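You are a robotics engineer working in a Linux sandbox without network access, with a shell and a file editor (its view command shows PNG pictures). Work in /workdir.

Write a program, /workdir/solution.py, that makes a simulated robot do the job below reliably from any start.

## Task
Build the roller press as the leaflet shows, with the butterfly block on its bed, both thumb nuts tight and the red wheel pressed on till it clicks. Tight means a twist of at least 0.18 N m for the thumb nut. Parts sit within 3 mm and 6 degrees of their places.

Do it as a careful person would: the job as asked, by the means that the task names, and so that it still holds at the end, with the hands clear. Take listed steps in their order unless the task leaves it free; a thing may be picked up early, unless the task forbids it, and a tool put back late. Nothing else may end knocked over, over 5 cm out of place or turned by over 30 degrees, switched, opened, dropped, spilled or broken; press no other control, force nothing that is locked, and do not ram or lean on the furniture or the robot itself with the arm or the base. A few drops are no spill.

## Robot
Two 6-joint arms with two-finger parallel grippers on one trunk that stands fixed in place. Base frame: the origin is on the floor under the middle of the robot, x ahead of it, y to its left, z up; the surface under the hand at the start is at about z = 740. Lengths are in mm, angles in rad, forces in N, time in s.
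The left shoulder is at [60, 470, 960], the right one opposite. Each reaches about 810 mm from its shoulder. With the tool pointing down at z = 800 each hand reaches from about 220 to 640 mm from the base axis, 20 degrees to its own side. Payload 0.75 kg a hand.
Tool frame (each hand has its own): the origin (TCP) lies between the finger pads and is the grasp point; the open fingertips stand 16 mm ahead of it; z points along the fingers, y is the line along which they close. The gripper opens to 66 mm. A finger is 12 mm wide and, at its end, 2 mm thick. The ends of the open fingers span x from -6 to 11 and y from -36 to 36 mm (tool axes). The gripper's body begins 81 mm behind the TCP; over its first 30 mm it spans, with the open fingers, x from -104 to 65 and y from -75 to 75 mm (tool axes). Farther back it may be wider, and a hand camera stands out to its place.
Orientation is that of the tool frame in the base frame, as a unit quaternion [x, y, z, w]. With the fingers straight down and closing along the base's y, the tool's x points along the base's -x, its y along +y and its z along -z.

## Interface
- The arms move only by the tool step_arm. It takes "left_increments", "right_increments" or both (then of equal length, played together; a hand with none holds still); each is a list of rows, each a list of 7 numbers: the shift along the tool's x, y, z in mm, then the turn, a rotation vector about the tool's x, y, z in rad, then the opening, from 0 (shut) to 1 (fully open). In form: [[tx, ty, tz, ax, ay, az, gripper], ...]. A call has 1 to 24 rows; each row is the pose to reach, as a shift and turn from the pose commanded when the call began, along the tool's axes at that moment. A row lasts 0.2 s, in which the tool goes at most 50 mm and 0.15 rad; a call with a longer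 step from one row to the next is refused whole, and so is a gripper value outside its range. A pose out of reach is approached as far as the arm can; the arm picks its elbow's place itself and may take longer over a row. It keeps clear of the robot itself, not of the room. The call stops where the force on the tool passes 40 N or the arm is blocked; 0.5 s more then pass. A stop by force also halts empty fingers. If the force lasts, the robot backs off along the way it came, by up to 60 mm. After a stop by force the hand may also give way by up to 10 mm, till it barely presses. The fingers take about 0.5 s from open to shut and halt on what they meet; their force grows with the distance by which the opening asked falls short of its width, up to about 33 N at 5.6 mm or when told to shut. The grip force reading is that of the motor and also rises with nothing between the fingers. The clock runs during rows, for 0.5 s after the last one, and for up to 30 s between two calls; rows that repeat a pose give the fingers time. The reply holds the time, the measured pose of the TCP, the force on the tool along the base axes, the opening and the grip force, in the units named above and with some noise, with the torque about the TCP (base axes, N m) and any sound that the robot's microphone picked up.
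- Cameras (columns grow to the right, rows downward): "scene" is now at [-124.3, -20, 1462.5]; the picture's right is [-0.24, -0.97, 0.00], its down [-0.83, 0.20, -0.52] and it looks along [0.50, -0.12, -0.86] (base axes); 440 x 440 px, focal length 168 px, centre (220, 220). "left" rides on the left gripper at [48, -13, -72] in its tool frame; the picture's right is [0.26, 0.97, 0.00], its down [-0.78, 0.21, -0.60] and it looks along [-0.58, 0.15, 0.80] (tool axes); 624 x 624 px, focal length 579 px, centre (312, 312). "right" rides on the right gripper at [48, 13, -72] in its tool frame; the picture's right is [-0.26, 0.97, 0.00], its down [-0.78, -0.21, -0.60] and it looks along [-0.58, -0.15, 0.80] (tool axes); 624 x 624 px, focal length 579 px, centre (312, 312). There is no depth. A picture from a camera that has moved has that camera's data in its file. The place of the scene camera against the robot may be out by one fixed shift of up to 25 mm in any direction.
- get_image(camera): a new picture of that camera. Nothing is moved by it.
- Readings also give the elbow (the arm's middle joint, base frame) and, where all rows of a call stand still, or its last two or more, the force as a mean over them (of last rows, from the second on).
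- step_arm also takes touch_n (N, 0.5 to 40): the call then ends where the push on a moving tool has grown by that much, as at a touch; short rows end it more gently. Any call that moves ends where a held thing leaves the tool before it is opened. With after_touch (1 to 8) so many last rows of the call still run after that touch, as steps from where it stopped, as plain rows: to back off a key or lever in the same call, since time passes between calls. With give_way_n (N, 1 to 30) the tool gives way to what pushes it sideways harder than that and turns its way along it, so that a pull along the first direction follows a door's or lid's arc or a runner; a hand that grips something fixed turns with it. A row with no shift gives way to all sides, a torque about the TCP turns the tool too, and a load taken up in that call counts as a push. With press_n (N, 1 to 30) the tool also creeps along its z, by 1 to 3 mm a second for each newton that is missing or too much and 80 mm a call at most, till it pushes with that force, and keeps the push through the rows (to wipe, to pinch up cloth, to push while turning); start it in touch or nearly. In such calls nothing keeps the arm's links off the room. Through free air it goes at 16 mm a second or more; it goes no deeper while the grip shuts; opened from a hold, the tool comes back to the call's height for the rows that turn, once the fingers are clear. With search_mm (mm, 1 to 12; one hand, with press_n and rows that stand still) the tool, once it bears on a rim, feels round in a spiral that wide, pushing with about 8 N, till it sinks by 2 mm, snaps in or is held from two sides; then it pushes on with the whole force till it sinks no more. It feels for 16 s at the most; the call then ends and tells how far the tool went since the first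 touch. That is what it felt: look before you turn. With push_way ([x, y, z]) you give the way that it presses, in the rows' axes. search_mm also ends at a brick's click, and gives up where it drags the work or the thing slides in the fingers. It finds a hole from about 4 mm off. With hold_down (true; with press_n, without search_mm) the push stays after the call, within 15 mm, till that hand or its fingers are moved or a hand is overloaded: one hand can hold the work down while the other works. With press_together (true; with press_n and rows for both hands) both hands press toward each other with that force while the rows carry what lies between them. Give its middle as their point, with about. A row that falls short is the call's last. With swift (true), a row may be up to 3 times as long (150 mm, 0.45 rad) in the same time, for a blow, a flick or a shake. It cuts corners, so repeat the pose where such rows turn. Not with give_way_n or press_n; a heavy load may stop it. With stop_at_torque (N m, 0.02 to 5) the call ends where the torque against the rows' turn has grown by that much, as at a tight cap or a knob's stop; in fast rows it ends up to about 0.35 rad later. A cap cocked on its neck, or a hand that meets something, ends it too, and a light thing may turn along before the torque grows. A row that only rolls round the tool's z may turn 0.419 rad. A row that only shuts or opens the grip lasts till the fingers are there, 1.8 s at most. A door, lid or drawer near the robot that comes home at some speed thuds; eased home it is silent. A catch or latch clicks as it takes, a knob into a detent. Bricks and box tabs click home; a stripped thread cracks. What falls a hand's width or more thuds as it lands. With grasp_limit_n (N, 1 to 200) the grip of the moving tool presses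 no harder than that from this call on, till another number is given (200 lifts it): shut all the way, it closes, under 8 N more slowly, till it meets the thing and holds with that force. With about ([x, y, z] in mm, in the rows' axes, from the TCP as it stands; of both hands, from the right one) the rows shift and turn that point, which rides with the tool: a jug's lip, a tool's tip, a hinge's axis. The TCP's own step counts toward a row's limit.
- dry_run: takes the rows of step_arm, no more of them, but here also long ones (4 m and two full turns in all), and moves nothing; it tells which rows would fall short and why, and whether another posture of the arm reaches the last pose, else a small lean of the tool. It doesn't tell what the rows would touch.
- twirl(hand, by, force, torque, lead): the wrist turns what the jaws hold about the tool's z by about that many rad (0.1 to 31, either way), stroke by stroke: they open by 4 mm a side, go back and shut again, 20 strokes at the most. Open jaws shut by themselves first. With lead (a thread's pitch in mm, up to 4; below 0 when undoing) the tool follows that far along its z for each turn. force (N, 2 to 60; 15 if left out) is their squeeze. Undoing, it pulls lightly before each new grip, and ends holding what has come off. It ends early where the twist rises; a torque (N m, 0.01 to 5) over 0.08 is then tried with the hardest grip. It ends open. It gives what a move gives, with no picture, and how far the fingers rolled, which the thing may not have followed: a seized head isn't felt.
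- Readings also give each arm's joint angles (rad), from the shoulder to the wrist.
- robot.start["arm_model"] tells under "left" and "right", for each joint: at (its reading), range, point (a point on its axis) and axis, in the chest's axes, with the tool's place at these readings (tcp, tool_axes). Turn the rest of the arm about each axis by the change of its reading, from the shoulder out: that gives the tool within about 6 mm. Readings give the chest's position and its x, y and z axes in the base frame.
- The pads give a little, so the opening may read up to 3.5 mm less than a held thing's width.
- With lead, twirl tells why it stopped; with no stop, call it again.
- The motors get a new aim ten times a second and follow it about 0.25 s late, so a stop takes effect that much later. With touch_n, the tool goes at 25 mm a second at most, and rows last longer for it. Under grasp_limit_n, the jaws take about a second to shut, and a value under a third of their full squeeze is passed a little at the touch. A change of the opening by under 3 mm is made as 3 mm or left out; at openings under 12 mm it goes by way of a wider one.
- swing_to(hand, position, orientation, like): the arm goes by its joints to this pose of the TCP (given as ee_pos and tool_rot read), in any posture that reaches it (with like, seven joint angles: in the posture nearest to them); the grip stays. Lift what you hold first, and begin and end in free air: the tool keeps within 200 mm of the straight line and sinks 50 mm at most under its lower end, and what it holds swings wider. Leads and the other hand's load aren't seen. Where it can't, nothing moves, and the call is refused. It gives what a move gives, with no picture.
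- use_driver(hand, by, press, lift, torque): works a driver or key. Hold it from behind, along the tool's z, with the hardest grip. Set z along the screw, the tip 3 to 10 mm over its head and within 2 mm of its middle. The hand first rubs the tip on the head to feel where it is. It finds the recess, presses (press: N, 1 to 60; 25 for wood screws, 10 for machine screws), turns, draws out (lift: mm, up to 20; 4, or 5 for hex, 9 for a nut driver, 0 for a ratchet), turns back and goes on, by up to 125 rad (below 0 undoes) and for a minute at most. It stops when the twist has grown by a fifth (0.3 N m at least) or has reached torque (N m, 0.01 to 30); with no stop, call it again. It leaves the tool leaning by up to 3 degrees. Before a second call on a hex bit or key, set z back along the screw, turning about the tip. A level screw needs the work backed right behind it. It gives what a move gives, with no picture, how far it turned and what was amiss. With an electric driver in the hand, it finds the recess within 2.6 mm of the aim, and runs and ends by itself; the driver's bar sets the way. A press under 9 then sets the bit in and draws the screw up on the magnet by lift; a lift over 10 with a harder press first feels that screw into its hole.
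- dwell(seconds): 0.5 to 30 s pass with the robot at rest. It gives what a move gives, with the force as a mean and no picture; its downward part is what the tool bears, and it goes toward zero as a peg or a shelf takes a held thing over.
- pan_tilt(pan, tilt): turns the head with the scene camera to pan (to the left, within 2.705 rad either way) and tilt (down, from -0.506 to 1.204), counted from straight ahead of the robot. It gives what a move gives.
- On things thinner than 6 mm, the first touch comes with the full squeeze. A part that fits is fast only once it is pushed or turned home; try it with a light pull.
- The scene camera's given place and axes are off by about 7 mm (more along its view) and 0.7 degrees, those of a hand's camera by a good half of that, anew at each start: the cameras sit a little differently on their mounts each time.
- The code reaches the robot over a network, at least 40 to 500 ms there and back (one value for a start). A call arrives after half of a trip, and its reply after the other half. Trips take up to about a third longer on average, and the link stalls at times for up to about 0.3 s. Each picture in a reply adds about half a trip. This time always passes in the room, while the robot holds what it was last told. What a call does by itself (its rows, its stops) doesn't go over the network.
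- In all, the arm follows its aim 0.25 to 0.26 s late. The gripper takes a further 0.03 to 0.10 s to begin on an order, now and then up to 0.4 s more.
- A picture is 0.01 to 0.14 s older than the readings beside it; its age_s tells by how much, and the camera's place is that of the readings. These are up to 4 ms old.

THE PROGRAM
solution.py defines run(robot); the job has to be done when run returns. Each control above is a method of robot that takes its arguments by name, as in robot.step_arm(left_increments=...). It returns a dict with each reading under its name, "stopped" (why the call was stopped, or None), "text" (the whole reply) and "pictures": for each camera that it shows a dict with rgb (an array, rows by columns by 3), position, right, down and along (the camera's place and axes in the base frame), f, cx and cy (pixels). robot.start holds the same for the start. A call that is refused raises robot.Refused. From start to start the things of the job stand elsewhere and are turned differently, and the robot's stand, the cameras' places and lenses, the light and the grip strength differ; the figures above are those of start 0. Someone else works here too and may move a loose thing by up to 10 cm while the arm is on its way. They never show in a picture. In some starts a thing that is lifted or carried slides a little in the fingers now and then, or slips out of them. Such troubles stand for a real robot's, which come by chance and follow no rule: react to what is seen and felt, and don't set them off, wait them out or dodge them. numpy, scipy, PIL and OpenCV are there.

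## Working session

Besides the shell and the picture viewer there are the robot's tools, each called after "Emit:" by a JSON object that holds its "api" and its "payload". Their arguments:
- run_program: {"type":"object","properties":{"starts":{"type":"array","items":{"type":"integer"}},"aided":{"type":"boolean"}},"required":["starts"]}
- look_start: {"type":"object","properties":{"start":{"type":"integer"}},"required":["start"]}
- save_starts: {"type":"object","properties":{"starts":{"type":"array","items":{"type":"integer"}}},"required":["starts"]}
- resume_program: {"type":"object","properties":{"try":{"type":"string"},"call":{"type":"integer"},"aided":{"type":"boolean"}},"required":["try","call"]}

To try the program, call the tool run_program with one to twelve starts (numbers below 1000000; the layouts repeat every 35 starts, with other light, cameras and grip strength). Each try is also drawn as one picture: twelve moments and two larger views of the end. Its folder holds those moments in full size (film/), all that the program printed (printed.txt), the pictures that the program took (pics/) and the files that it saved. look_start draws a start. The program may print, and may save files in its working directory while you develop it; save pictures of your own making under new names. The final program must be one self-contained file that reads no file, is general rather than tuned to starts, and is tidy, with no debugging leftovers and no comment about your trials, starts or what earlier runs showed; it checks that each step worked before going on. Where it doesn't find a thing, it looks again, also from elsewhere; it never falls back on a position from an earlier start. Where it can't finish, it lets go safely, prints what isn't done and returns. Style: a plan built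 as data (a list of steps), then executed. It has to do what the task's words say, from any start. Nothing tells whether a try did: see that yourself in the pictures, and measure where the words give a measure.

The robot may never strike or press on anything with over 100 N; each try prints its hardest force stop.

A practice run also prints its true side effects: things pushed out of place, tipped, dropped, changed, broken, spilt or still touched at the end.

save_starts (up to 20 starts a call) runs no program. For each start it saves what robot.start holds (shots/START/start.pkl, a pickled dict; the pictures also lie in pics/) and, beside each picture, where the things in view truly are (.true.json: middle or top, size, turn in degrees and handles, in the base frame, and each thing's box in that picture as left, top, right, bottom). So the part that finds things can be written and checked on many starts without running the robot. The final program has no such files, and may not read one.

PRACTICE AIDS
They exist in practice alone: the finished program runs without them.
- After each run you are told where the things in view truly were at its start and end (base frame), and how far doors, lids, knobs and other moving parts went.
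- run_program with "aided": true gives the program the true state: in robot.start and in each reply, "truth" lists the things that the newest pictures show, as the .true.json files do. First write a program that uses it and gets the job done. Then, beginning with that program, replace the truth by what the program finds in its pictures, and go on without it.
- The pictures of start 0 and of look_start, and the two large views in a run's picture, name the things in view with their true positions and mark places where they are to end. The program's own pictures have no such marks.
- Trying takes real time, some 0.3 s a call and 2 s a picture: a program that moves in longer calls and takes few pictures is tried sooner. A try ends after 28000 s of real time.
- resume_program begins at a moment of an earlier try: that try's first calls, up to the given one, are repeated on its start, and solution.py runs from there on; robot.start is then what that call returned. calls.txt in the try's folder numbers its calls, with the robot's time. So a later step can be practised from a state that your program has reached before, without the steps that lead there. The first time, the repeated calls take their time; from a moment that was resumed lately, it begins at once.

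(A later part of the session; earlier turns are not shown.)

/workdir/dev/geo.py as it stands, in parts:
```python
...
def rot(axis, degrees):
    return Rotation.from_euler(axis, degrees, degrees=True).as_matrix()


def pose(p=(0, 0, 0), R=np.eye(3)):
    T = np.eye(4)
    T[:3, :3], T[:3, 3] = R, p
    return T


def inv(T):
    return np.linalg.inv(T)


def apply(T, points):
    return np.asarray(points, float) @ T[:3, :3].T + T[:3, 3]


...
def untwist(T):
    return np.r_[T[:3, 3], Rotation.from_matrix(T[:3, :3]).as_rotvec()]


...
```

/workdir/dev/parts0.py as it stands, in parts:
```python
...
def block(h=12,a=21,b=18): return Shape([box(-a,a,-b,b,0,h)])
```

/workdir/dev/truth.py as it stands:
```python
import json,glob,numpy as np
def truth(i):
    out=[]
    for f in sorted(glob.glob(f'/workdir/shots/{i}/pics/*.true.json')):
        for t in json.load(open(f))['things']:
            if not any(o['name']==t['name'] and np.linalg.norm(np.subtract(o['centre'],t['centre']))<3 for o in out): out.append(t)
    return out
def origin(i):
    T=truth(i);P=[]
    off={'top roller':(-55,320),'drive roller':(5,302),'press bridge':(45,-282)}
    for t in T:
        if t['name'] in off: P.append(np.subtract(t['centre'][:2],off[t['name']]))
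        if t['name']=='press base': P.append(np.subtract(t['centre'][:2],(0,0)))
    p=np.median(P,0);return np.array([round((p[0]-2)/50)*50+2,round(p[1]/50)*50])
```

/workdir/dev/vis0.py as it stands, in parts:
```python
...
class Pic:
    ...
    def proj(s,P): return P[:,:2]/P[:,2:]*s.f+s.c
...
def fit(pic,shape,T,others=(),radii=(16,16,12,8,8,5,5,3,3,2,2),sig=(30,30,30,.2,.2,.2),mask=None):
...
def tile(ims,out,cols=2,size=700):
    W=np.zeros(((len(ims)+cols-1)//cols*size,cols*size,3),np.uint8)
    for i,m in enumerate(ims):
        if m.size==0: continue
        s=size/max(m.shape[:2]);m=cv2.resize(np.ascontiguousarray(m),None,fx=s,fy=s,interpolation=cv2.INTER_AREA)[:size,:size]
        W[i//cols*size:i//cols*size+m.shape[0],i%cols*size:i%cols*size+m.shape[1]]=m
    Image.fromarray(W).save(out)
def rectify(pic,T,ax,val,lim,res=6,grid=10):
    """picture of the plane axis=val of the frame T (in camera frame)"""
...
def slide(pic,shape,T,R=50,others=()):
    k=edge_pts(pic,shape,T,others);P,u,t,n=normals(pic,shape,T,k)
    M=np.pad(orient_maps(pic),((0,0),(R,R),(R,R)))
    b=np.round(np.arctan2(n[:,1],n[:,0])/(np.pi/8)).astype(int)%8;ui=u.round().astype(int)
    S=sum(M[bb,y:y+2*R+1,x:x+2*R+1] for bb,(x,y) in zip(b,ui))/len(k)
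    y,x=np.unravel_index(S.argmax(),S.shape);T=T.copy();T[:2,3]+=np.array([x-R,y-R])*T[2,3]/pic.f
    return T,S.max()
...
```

```bash
cd /workdir && python3 - <<'E'
import pickle,glob,sys;sys.path.insert(0,'dev')
from body import *
log=pickle.load(open(sorted(glob.glob('runs/*/log.pkl'))[-1],'rb'))
last=None
for tag,l,r,rep in log:
    T=[pose(rep[h+'_ee_pos'],Rotation.from_quat(rep[h+'_tool_rot']).as_matrix()) for h in('left','right')]
    q=[np.delete(rep[h+'_joint angles'],2) for h in('left','right')]
    if tag!=last: T0,q0,last=T,q,tag;print(tag)
    print(' | '.join(' '.join('%4.1f'%v for v in untwist(inv(a)@b)[:3])+' '+' '.join('%3.0f'%v for v in untwist(inv(a)@b)[3:]*1e3)+'  q'+' '.join('%3.0f'%v for v in (d-c)*1e3) for a,b,c,d in zip(T0,T,q0,q)))
E
```

```text
x|z
-0.0 -0.0 -0.0   0  -0   0  q  0   0   0   0   0   0 |  0.0  0.0  0.0   0   0   0  q  0   0   0   0   0   0
 0.2  0.1  0.0   0  -0   0  q  0   0   2   0   0   0 |  0.1  0.0  0.4  -0   2   0  q  0   0   2   0   0   0
 0.3  0.0 -0.1   0  -0   0  q  0  -1   2   0   0   0 |  0.5 -0.0  0.7  -0   2   0  q  0   2   2   0   0   0
 0.4  0.1 -0.2   1  -3   0  q  0  -1   2   0   0   0 |  0.6  0.0  1.0  -1   4   0  q  0   2   4   0   0   0
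 1.0  0.0  0.8   0  -0   0  q -2  -3   9   2  -4   0 |  0.6  0.4  1.7  -1   4   0  q  0   2   4   0   0   0
 1.1  0.0  0.7   2  -1   0  q -2  -3   9   2  -4   0 |  0.6  0.4  1.9  -1   6   0  q  0   4   4   0   0   0
 1.2 -0.1  0.6   2  -1   0  q -2  -5   9   2  -4   0 |  0.7  0.2  2.3  -1   6   0  q  0   4   4   0   0   0
 1.3  0.0  0.4   2  -1   0  q -2  -5  10   2  -5   0 |  0.5  0.2  3.1   0   8   0  q  0   5   4   0  -2   0
 1.3  0.1  0.3   2  -1   0  q -2  -5  10   2  -5   0 |  0.4  0.1  3.1   0   8   0  q  0   5   4   0  -2   0
 1.4  0.3  0.3   3  -3   0  q -2  -5  10   2  -5   0 |  0.4  0.1  3.2   0   8   0  q  0   5   4   0  -2   0
 1.6  0.3  0.2   3  -3   0  q -2  -7  10   2  -5   0 |  0.3  0.2  3.3   0   8   0  q  0   5   4   0  -2   0
 1.6  0.3  0.0   3  -3   0  q -2  -7  12   2  -5   0 |  0.4  0.2  3.5   0   8   0  q  0   7   4  -2  -2   0
 2.1  0.3 -0.2   3  -3   0  q -2  -8  14   2  -5   0 |  0.4  0.1  3.6   0   8   0  q  0   7   4  -2  -2   0
 2.2  0.2 -0.3   3  -3   0  q -2  -8  14   2  -5   0 |  0.4  0.3  3.6   2   9  -0  q  0   7   4  -2  -2   0
 3.0  0.1  0.4   2  -1   0  q -2 -10  19   2  -7   0 |  0.1  0.3  3.8   1   6  -0  q  0   7   4  -2  -4   0
 3.1  0.2  0.3   3  -3   0  q -2 -12  19   2  -9   0 |  0.2  0.4  4.1   0   8  -2  q  0   7   4  -2  -4   0
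 3.3  0.2  0.1   3  -3   0  q -2 -12  19   2  -9   0 |  0.3  0.3  4.4   0   8  -2  q  0   7   5  -2  -5   0
 4.0  0.4 -0.5   3  -3   0  q -2 -15  23   2  -9   0 |  0.3  0.3  4.6   0   8  -2  q  0   7   5  -2  -5   0
 4.2  0.5 -0.4   3  -3   0  q -2 -15  24   2  -9   0 |  0.4  0.3  4.8   0   8  -2  q  0   7   5  -2  -5   0
 4.2  0.4 -0.5   3  -3   0  q -2 -15  24   2  -9   0 |  0.5  0.5  5.1   0   8  -2  q  0   7   5  -2  -5   0
 4.3  0.5 -0.6   3  -3   0  q -2 -17  24   2 -11   0 |  0.6  0.4  5.3   2   9  -2  q  0   9   5  -2  -5   0
 4.4  0.4 -0.7   3  -3   0  q -2 -17  26   2 -11   0 |  0.2  0.3  5.5   0   8  -2  q  0   9   7  -2  -9   0
 4.5  0.5 -0.8   2  -5   0  q -2 -17  26   2 -11   0 |  0.4  0.3  5.7   0   8  -2  q  0   9   9  -2  -9   0
 4.5  0.4 -0.9   2  -5   0  q -2 -19  26   2 -11   0 |  0.5  0.3  6.0   0   8  -2  q  0   9   9  -2  -9   0
 4.6  0.5 -0.6   2  -5   0  q -2 -19  28   2 -12   0 |  0.5  0.3  6.2   2   9  -2  q  0   9   9  -2  -9   0
 5.2  0.3  0.0   1  -3   0  q -2 -19  31   2 -12   0 |  0.5  0.3  6.3   2   9  -2  q  0   9   9  -2  -9   0
 5.4  0.3 -0.1   1  -3   0  q -2 -21  31   2 -12   0 |  0.4  0.3  6.9   0   8  -2  q  0   9  11  -2 -12   0
 5.4  0.4 -0.2   1  -3   0  q -2 -21  31   2 -12   0 |  0.6  0.4  7.2   0   8  -2  q  0   9  12  -2 -12   0
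pitch|wrist
 0.0  0.0  0.0   0   0  -0  q  0   0   0   0   0   0 | -0.0  0.0  0.0  -0  -0  -0  q  0   0   0   0   0   0
-0.1 -0.0 -0.1   0   0  -0  q  0   0   0   0   2   0 |  1.0  0.4  0.0  -3   5   2  q  0   0   0   5   7   0
-0.3 -0.0 -0.2   0   0  -0  q  0   2  -1   0   2   0 |  1.1  0.3  0.0  -5   5   2  q  0   2  -1   5   7   0
-0.3 -0.1 -0.3   0   0  -0  q  0   2  -1   0   2   0 |  1.1  0.3  0.1  -5   5   2  q  0   2  -1   5   7   0
-0.4 -0.0 -0.3   0   0  -0  q  0   2  -3   0   2   0 |  1.1  0.3  0.1  -6   7   2  q  0   2  -1   5   7   0
-0.6 -0.0 -0.3   0   0  -0  q  0   2  -3   0   2   0 |  1.1  0.3  0.2  -6   7   2  q -2   2  -1   5   7   0
-0.6 -0.1 -0.4   0   0  -0  q  0   2  -3   0   2   0 |  1.2  0.3  0.3  -6   7   2  q -2   2  -1   5   7   0
-0.4 -0.0 -0.1  -1   3  -0  q  0   3  -3   0   4   0 |  2.4 -0.3  0.6  -3  12   2  q -2   2  -1   1  12   0
-0.3 -0.0  0.3  -1   3  -0  q  0   3  -5   0   5   0 |  2.4 -0.3  0.6  -3  12   2  q -2   2  -1   1  12   0
-0.4 -0.0  0.2  -1   3  -0  q  0   5  -5   0   5   0 |  2.4 -0.3  0.7  -1  14   2  q -2   2  -1   1  12   0
-0.3 -0.0 -0.1  -1   7  -0  q  0   7  -8   0  11   0 |  2.4 -0.3  0.8  -1  14   2  q -2   2  -1   1  14   0
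-0.4 -0.0 -0.2  -1   7  -0  q  0   7 -10   0  11   0 |  2.5 -0.3  0.9  -1  14   2  q  0   3  -1   1  14   0
-0.6 -0.0 -0.3  -1   7  -0  q  0   7 -10   0  11   0 |  2.5 -0.3  1.0  -1  14   2  q  0   3  -1   1  14   0
-0.7 -0.0 -0.3  -1   7  -0  q  0   7 -12   0  12   0 |  2.6 -0.3  1.1  -1  14   2  q  0   3   0   1  14   0
-0.5 -0.0 -0.4  -1   7  -0  q  0   7 -12   0  12   0 |  3.0 -0.2  1.2  -2  16   2  q  0   3   0   1  14   0
-0.5 -0.0 -0.4  -1   7  -0  q  0   7 -12   0  12   0 |  3.1 -0.2  1.3  -2  18   2  q  0   3   0   1  14   0
-0.5  0.1  0.2   0  11  -0  q  0   9 -14   0  14   0 |  3.4 -0.2  1.5  -2  18   2  q  0   3   0   1  16   0
-0.4  0.1  0.1   0  11  -0  q  0  10 -14   0  16   0 |  3.5 -0.2  1.7  -3  20   2  q  0   3   2   1  16   0
-0.5  0.1  0.1   0  11  -0  q  0  10 -14   0  16   0 |  3.5 -0.3  2.1  -3  20   2  q  0   3   2   1  16   0
-0.6  0.1  0.1   0  11  -0  q  0  10 -15   0  16   0 |  3.7 -0.2  2.2  -5  19   2  q -2   3   2   3  16   0
-0.3  0.1 -0.4  -1  13  -0  q  0  10 -17   0  21   0 |  3.8 -0.3  2.4  -5  21   2  q -2   3   4   3  16   0
-0.1  0.1 -0.0   1  17  -0  q  0  14 -19   0  25   0 |  4.0 -0.3  2.5  -5  21   2  q -2   3   4   3  16   0
-0.3  0.1 -0.1   1  17  -0  q  0  14 -20   0  25   0 |  5.8 -0.7  2.4  -1  31   2  q -2   3   4   0  25   0
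-0.4  0.1 -0.2  -0  15  -0  q  0  14 -20   0  25   0 |  5.8 -0.7  2.4  -1  31   2  q -2   3   4   0  25   0
-0.2  0.2 -0.2   1  17  -0  q  0  14 -20   0  26   0 |  5.8 -0.7  2.4  -1  31   2  q -2   3   4   0  25   0
-0.3  0.1 -0.2   1  17  -0  q  0  14 -22   0  26   0 |  5.8 -0.7  2.4  -1  31   2  q  0   3   4   0  25   0
-0.3  0.2 -0.2   1  17  -2  q  0  14 -22   0  26   0 |  5.8 -0.6  2.4  -1  31   2  q  0   3   4   0  26   0
-0.4  0.1 -0.2   1  17  -2  q  0  16 -22   0  26   0 |  6.9 -0.4  2.4  -3  36   2  q  0   3   4   1  32   0
y|roll
 0.0  0.0  0.0   0   0  -0  q  0   0   0   0   0   0 |  0.0 -0.0 -0.0  -0  -0   0  q  0   0   0   0   0   0
-0.1 -0.0 -0.1   0   0  -0  q  0   0   0   0   0   0 | -0.0 -0.0  0.1  -0  -0   0  q  0   0   0   0   0   2
-0.2  0.1 -0.2   0   0  -0  q  0   0  -2   0   0   0 | -0.0 -0.0  0.1  -0  -0   0  q  0   0   2   0   0   2
-0.3  0.1 -0.2   0   0  -0  q  0   0  -2   0   2   0 | -0.0 -0.0  0.2  -0  -0   0  q  0   0   2   0   0   2
-0.5  0.4 -0.0  -0  -0   2  q -2   0  -2   0   2  -2 | -0.0 -0.0  0.3  -0  -0   0  q  0   0   2   0   0   2
-0.5  0.4 -0.3  -0  -0   2  q -2   0  -3   0   3  -2 | -0.0 -0.0  0.4  -0   2   2  q  0   0   2   0   0   2
-0.5  0.8 -0.3   2  -1   2  q -2   2  -3   0   3  -4 | -0.0 -0.0  0.4  -0   2   2  q  0   0   2   0   0   2
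-0.6  0.9 -0.4   2  -1   2  q -2   2  -5   0   3  -4 | -0.1 -0.0  0.4  -0   2   2  q  0   0   2   0   0   2
-0.5  1.6 -0.5   2  -1   2  q -3   2  -5   0   3  -4 | -0.1 -0.0  0.4  -1   2   8  q  0   2   2   0   0   9
-0.6  2.0 -0.4   2  -1   2  q -3   2  -5   0   3  -6 | -0.2  0.0  0.3   2   0   8  q  0   2   0   0   0   9
-0.6  2.0 -0.4   1   2   2  q -3   2  -5   0   3  -6 | -0.3 -0.0  0.2   2   0   8  q  0   2   0   0   0   9
-0.5  2.4 -0.4   1   2   2  q -5   2  -5   0   3  -7 | -0.3 -0.0  0.2   2   0   8  q  0   2   0   0   0   9
-0.6  2.5 -0.5   1   2   2  q -5   2  -5   0   3  -7 | -0.3 -0.0  0.3   2   0   8  q  0   2   0   0   0   9
-0.7  2.5 -0.6   1   2   2  q -5   2  -7   0   3  -7 | -0.3 -0.0  0.4   2   0   8  q  0   2   0   0   0   9
-0.7  2.5 -0.6   1   2   2  q -5   4  -7   0   3  -7 | -0.3 -0.0  0.4   2   0  15  q  0   2   0   0   0  16
-0.8  2.6 -0.6   1   2   2  q -5   4  -7   0   3  -7 | -0.5  0.0  0.4   2   0  15  q  0   2   0   0   0  16
-0.8  2.7 -0.6   1   2   2  q -5   4  -7  -2   5  -7 | -0.5  0.0  0.3   2   0  15  q  0   2   0   0   0  16
-0.8  2.7 -0.6   1   2   2  q -5   4  -7  -2   5  -7 | -0.6 -0.0  0.3   2   0  15  q  0   2  -2   0   0  16
-0.8  3.1 -0.6   1   2   2  q -7   4  -7  -2   5  -9 | -0.6  0.1  0.3   2   0  15  q  0   2  -2  -1   0  16
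-0.8  3.5 -0.6   1   2   3  q -7   4  -9  -2   5  -9 | -0.6  0.1  0.3   2   0  15  q  0   2  -2  -1   0  16
-0.8  3.5 -0.5   1   2   2  q -7   4  -9  -2   5  -9 | -0.6  0.1  0.3   2   0  15  q  0   2  -2  -1   0  16
-1.1  4.6 -0.4   1   2   3  q-10   4  -9  -2   5 -13 | -0.6  0.1  0.3   2   0  15  q  0   2  -2  -1   0  16
-1.1  4.7 -0.3  -0  -0   2  q-10   4  -9  -2   5 -13 | -0.6 -0.0  0.4   1   0  20  q  0   2  -2  -1   0  21
-1.1  4.7 -0.1  -0  -0   2  q-10   4  -7  -2   5 -13 | -0.7 -0.1  0.4   1   0  20  q  0   2  -2  -1   0  21
-1.0  4.9 -0.1   1   2   3  q-10   6  -7  -2   3 -13 | -0.7 -0.1  0.4   1   0  20  q  0   2  -2  -1   0  21
-1.1  5.0 -0.1   1   2   3  q-10   6  -9  -2   5 -13 | -0.7 -0.1  0.4   1   0  20  q  0   2  -2  -1   0  21
-1.1  5.1 -0.1   1   2   3  q-10   6  -9  -2   5 -13 | -0.7 -0.1  0.4   1   0  20  q  0   4  -2  -1   0  21
-1.1  5.1 -0.1   1   2   3  q-10   6  -9  -2   5 -13 | -0.7 -0.1  0.4   1   0  20  q  0   4  -2  -1   0  21
```

```bash
cd /workdir
python3 - <<'E'
import sys,pickle,glob;sys.path.insert(0,'/workdir/dev')
from vis0 import *
ims=[]
for s,k in ((0,(1,-12,-11,-8)),(10,(1,-12,-9,-6)),(20,(-10,-9,-4,-3))):
    log,ctl,start=pickle.load(open(f'runs/010_start{s}/log.pkl','rb'))
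    ims+=[log[i][3]['rgb'][::-1,::-1] for i in k]
tile(ims,'/tmp/a.png',4,468)
E
```

```text
(no output)
```

View /tmp/a.png

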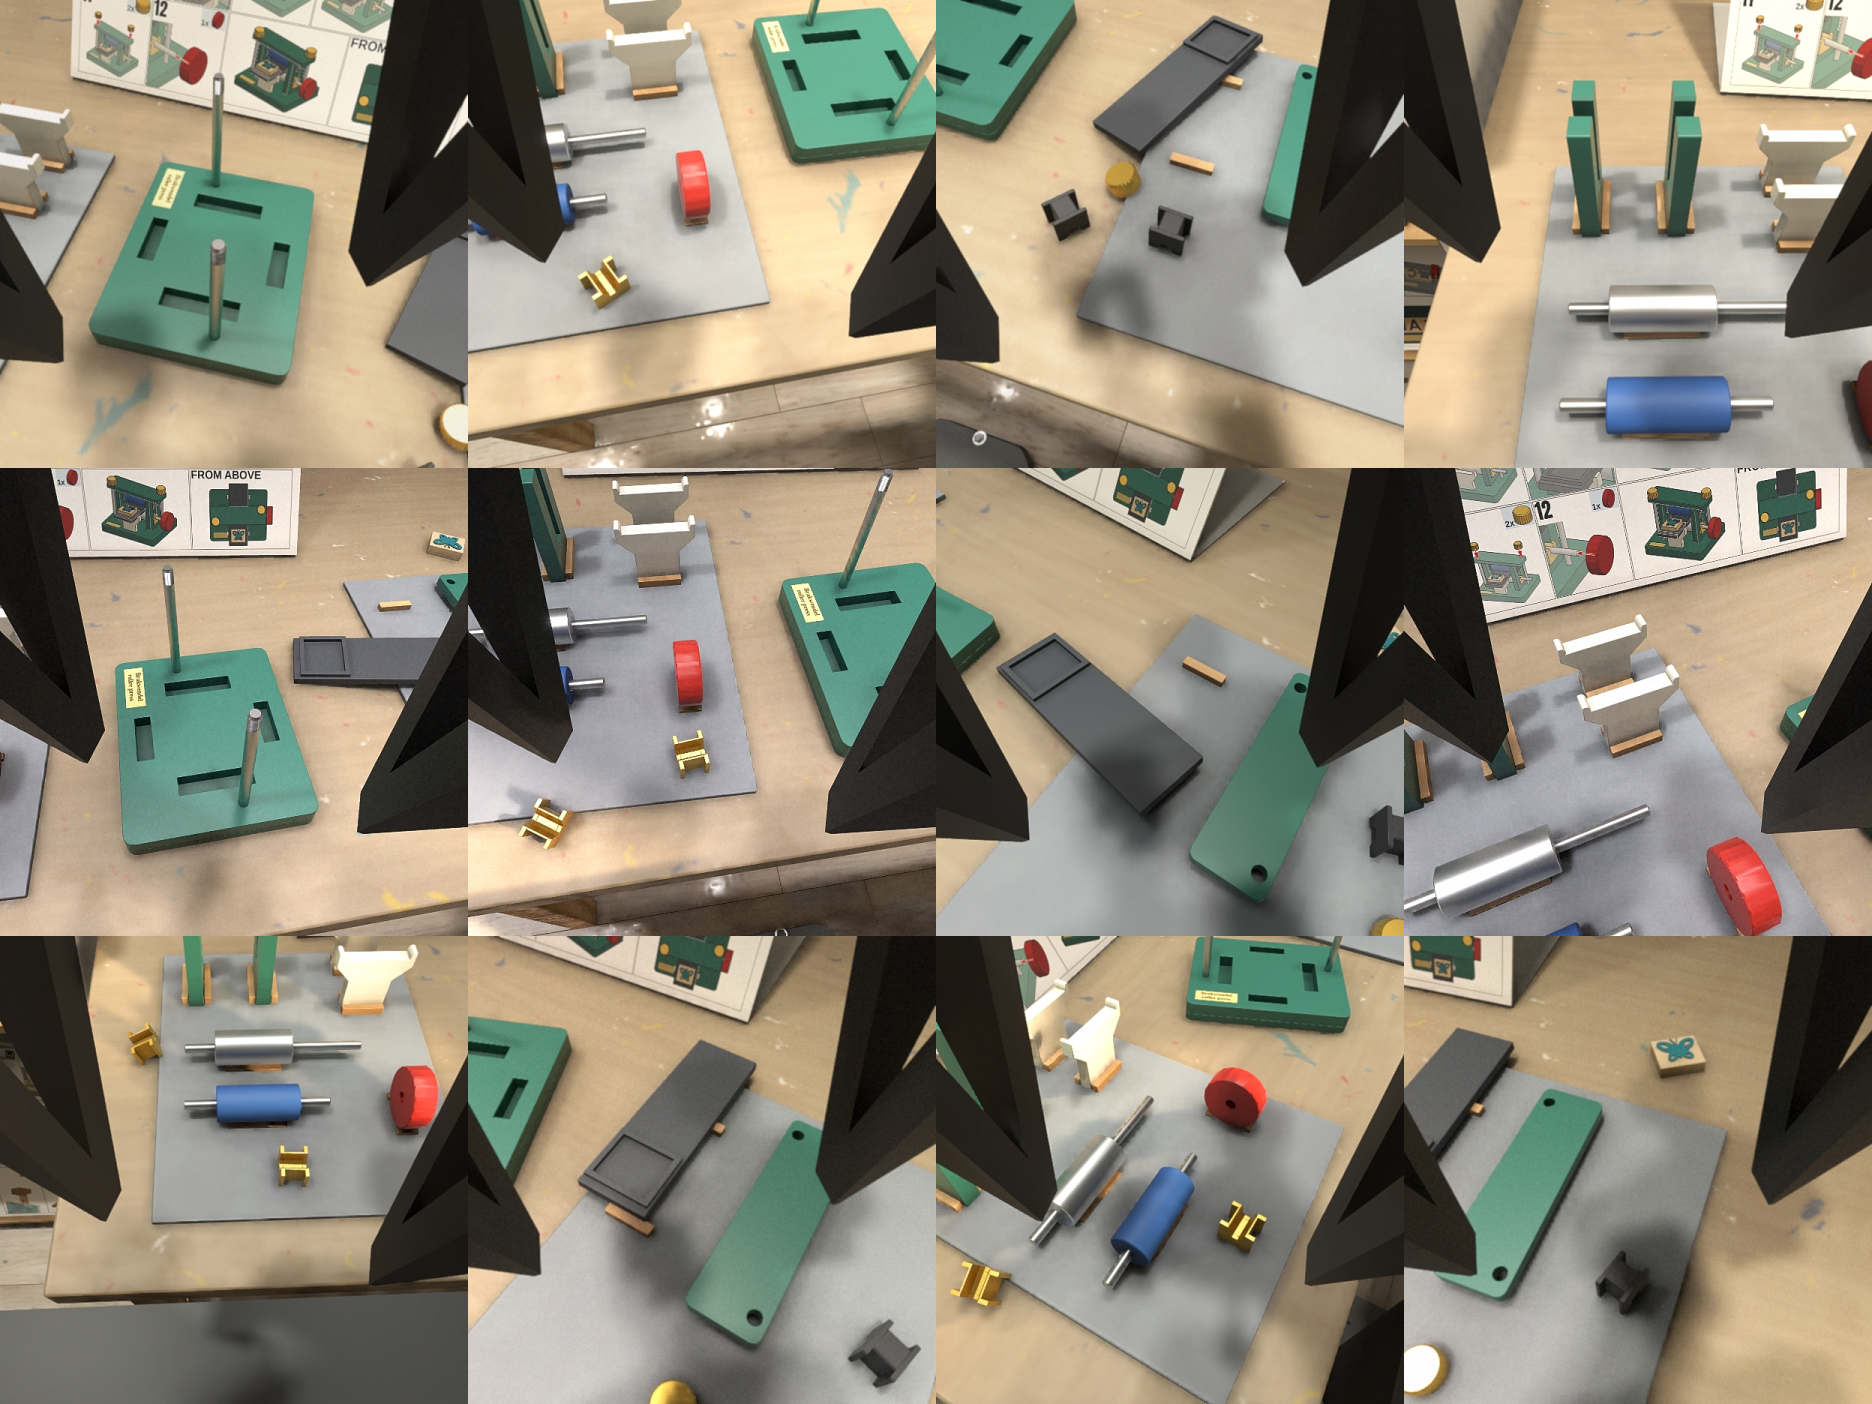

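```bash
cd /workdir && python3 - <<'E'
import sys,pickle,glob;sys.path.insert(0,'/workdir/dev')
from vis0 import *
import parts0 as P
L=pickle.load(open('runs/007_start1/log.pkl','rb'))
ims=[]
for i in (4,5):
    p=Pic(d=L[i][2]);T=inv(p.T)@pose((709,-435,740),rot('z',161));sh=P.block()
    best=None
    for dz in (-20,-10,0,10,20):
        T1=T.copy();T1[:3,3]*=1+dz/T[2,3];T1,s=slide(p,sh,T1,70);T1,inf=fit(p,sh,T1,radii=(8,5,5,3,3,2,2))
        if best is None or inf['inl']>best[0]: best=(inf['inl'],T1)
    print(best[0]);im=rectify(p,best[1],2,14,(-24,24,-24,24),res=14,grid=5);ims.append(im)
s=pickle.load(open('shots/5/start.pkl','rb'))
im=s['pictures']['left']['rgb'];ims.append((255*(im/255.)**.5).astype(np.uint8)[::-1,::-1])
tile(ims,'/tmp/a.png',3,672)
m=ims[0].astype(float);teal=(m[...,1]>m[...,0]*1.2).astype(np.uint8)
teal=cv2.morphologyEx(teal,cv2.MORPH_CLOSE,np.ones((9,9)));teal=cv2.morphologyEx(teal,cv2.MORPH_OPEN,np.ones((5,5)))
for c in cv2.findContours(teal,cv2.RETR_LIST,cv2.CHAIN_APPROX_NONE)[0]:
    a=cv2.approxPolyDP(c,5,True)[:,0]/14;print([(round(x-24,1),round(24-y,1)) for x,y in a.tolist()])
E
```

```text
0.9703703703703703
0.7962962962962963
[(6.4, -6.4), (7.4, -6.1), (8.9, -7.9), (8.6, -8.9), (7.6, -9.2), (6.1, -7.5)]
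[(-6.1, -5.9), (-5.6, -6.6), (-6.0, -8.1), (-7.4, -9.0), (-8.0, -8.1), (-7.9, -6.7), (-7.2, -6.0)]
[(-12.7, 10.1), (-11.2, 10.1), (-8.7, 8.4), (-8.1, 7.1), (-8.4, 5.4), (-10.4, 5.6), (-12.6, 7.4), (-13.1, 8.4)]
[(13.6, 10.0), (13.9, 8.4), (12.9, 6.7), (11.0, 5.4), (9.0, 5.2), (8.8, 7.9), (9.8, 9.1), (11.9, 10.4)]
[(17.6, 12.5), (16.4, 13.6), (14.9, 13.9), (10.6, 13.6), (6.9, 12.0), (2.4, 8.9), (2.1, 9.7), (4.0, 14.9), (3.7, 16.0), (2.6, 15.7), (0.8, 11.4), (-0.2, 11.7), (-1.6, 15.9), (-3.2, 15.7), (-1.4, 10.1), (-1.7, 8.9), (-2.7, 9.1), (-4.6, 11.1), (-9.8, 13.8), (-13.1, 13.9), (-16.1, 12.9), (-17.6, 10.5), (-16.6, 5.9), (-13.0, 1.6), (-8.1, -1.3), (-11.5, -6.9), (-11.9, -9.7), (-10.9, -11.6), (-9.6, -12.2), (-7.6, -12.1), (-4.1, -10.6), (-2.0, -8.9), (-1.2, -9.1), (-0.4, -10.2), (2.4, -9.2), (7.5, -12.4), (9.4, -12.3), (11.5, -11.1), (12.4, -9.4), (12.3, -7.0), (8.9, -1.0), (14.0, 2.2), (17.6, 6.3), (18.5, 10.9)]
```

View /tmp/a.png

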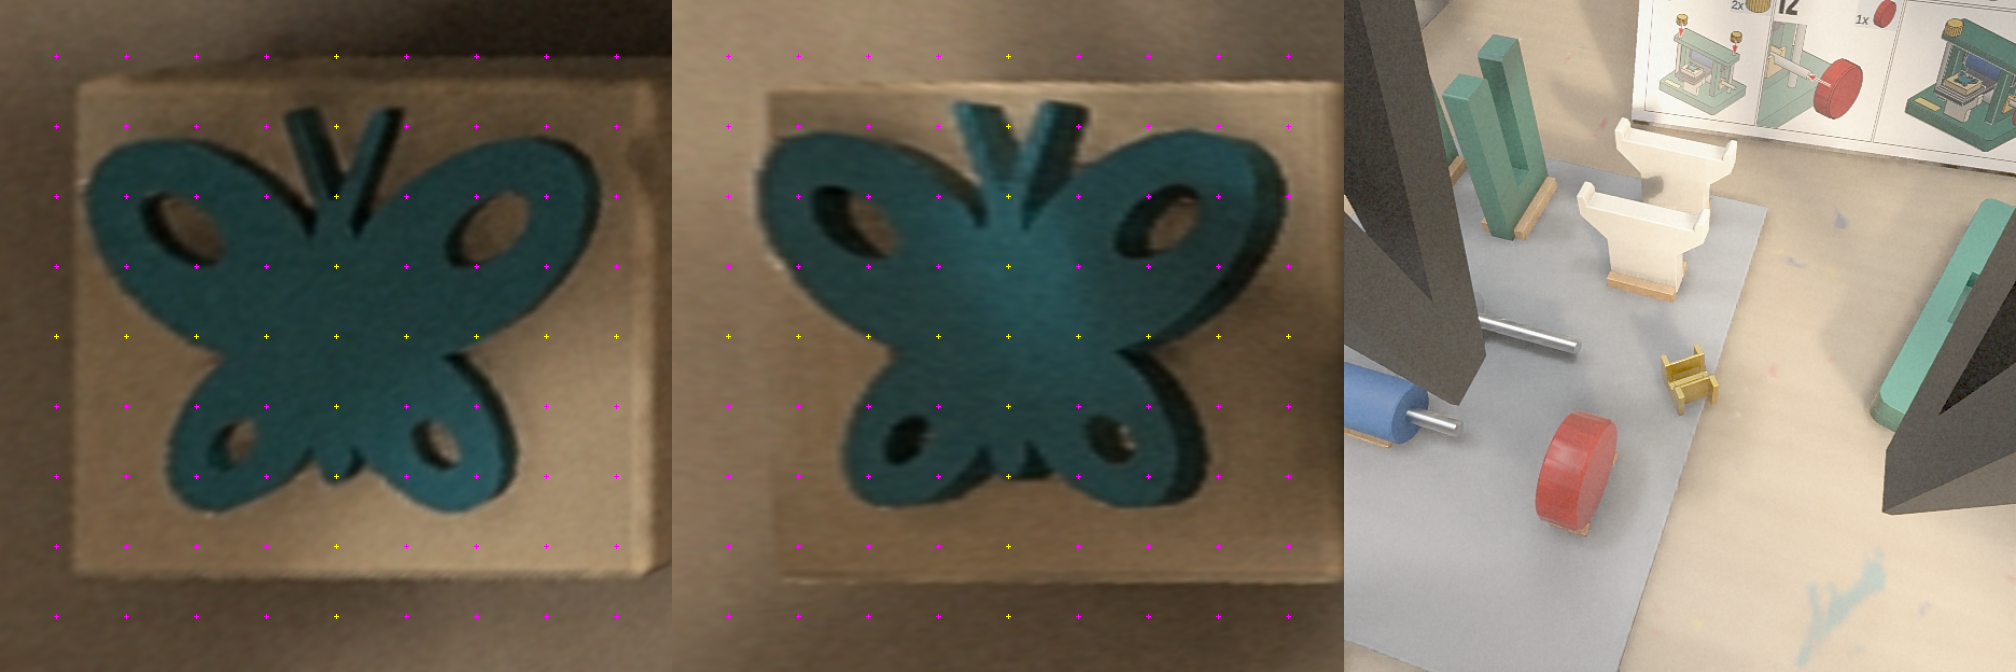

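```bash
cd /workdir && python3 - <<'E'
import sys,pickle,glob;sys.path.insert(0,'/workdir/dev')
from vis0 import *
from truth import *
D={}
def add(k,v): D.setdefault(k,[]).append(v)
def ab(c): c=c+6.;return np.r_[np.log(c[0]/c[1]),np.log(c[2]/c[1]),c[1]]
def med(p,P):
    u=p.proj(apply(inv(p.T),P)).round().astype(int);ok=((u>=0)&(u<len(p.rgb))).all(1);c=p.rgb[u[ok,1],u[ok,0]];c=c[c.max(1)>75]
    return np.median(c,0) if len(c)>40 else None
g=np.random.default_rng(0).uniform(-1,1,(400,3))
for i in range(40):
    s=pickle.load(open(f'shots/{i}/start.pkl','rb'));o=origin(i)
    for c,d in s['pictures'].items():
        p=Pic(d=d);t=med(p,np.vstack([g*[130,20,0]+[o[0],o[1]+125,740],g*[130,20,0]+[o[0],o[1]-125,740]]));b=med(p,np.vstack([g*[120,90,0]+[o[0],o[1]+k*280,746] for k in(1,-1)]))
        k='scene' if c=='scene' else 'hand'
        if t is not None: add(k+' table',ab(t))
        if b is not None: add(k+' board',ab(b))
        if t is not None and b is not None: add(k+' diff',ab(t)-ab(b))
for k,v in D.items(): print(k,len(v),np.percentile(v,[0,10,50,90,100],axis=0).T.round(2).tolist())
E
```

```text
scene table 40 [[0.03, 0.07, 0.13, 0.16, 0.19], [-0.26, -0.25, -0.19, -0.14, -0.11], [135.0, 163.6, 179.5, 206.15, 216.0]]
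scene board 40 [[-0.11, -0.03, 0.01, 0.03, 0.07], [-0.1, -0.05, 0.0, 0.05, 0.08], [131.0, 141.9, 156.0, 179.15, 192.0]]
scene diff 40 [[0.08, 0.11, 0.12, 0.14, 0.18], [-0.23, -0.22, -0.2, -0.16, -0.14], [-9.0, 10.45, 23.0, 36.0, 47.0]]
hand table 70 [[0.0, 0.06, 0.11, 0.17, 0.21], [-0.33, -0.25, -0.17, -0.12, -0.03], [101.0, 145.0, 174.5, 201.3, 210.0]]
hand board 79 [[-0.45, -0.22, -0.04, 0.04, 0.07], [-0.23, -0.1, -0.01, 0.05, 0.13], [107.0, 129.8, 155.0, 181.2, 198.0]]
hand diff 70 [[0.03, 0.1, 0.13, 0.29, 0.5], [-0.25, -0.21, -0.19, -0.1, 0.01], [-59.0, 1.8, 15.0, 51.3, 74.0]]
```

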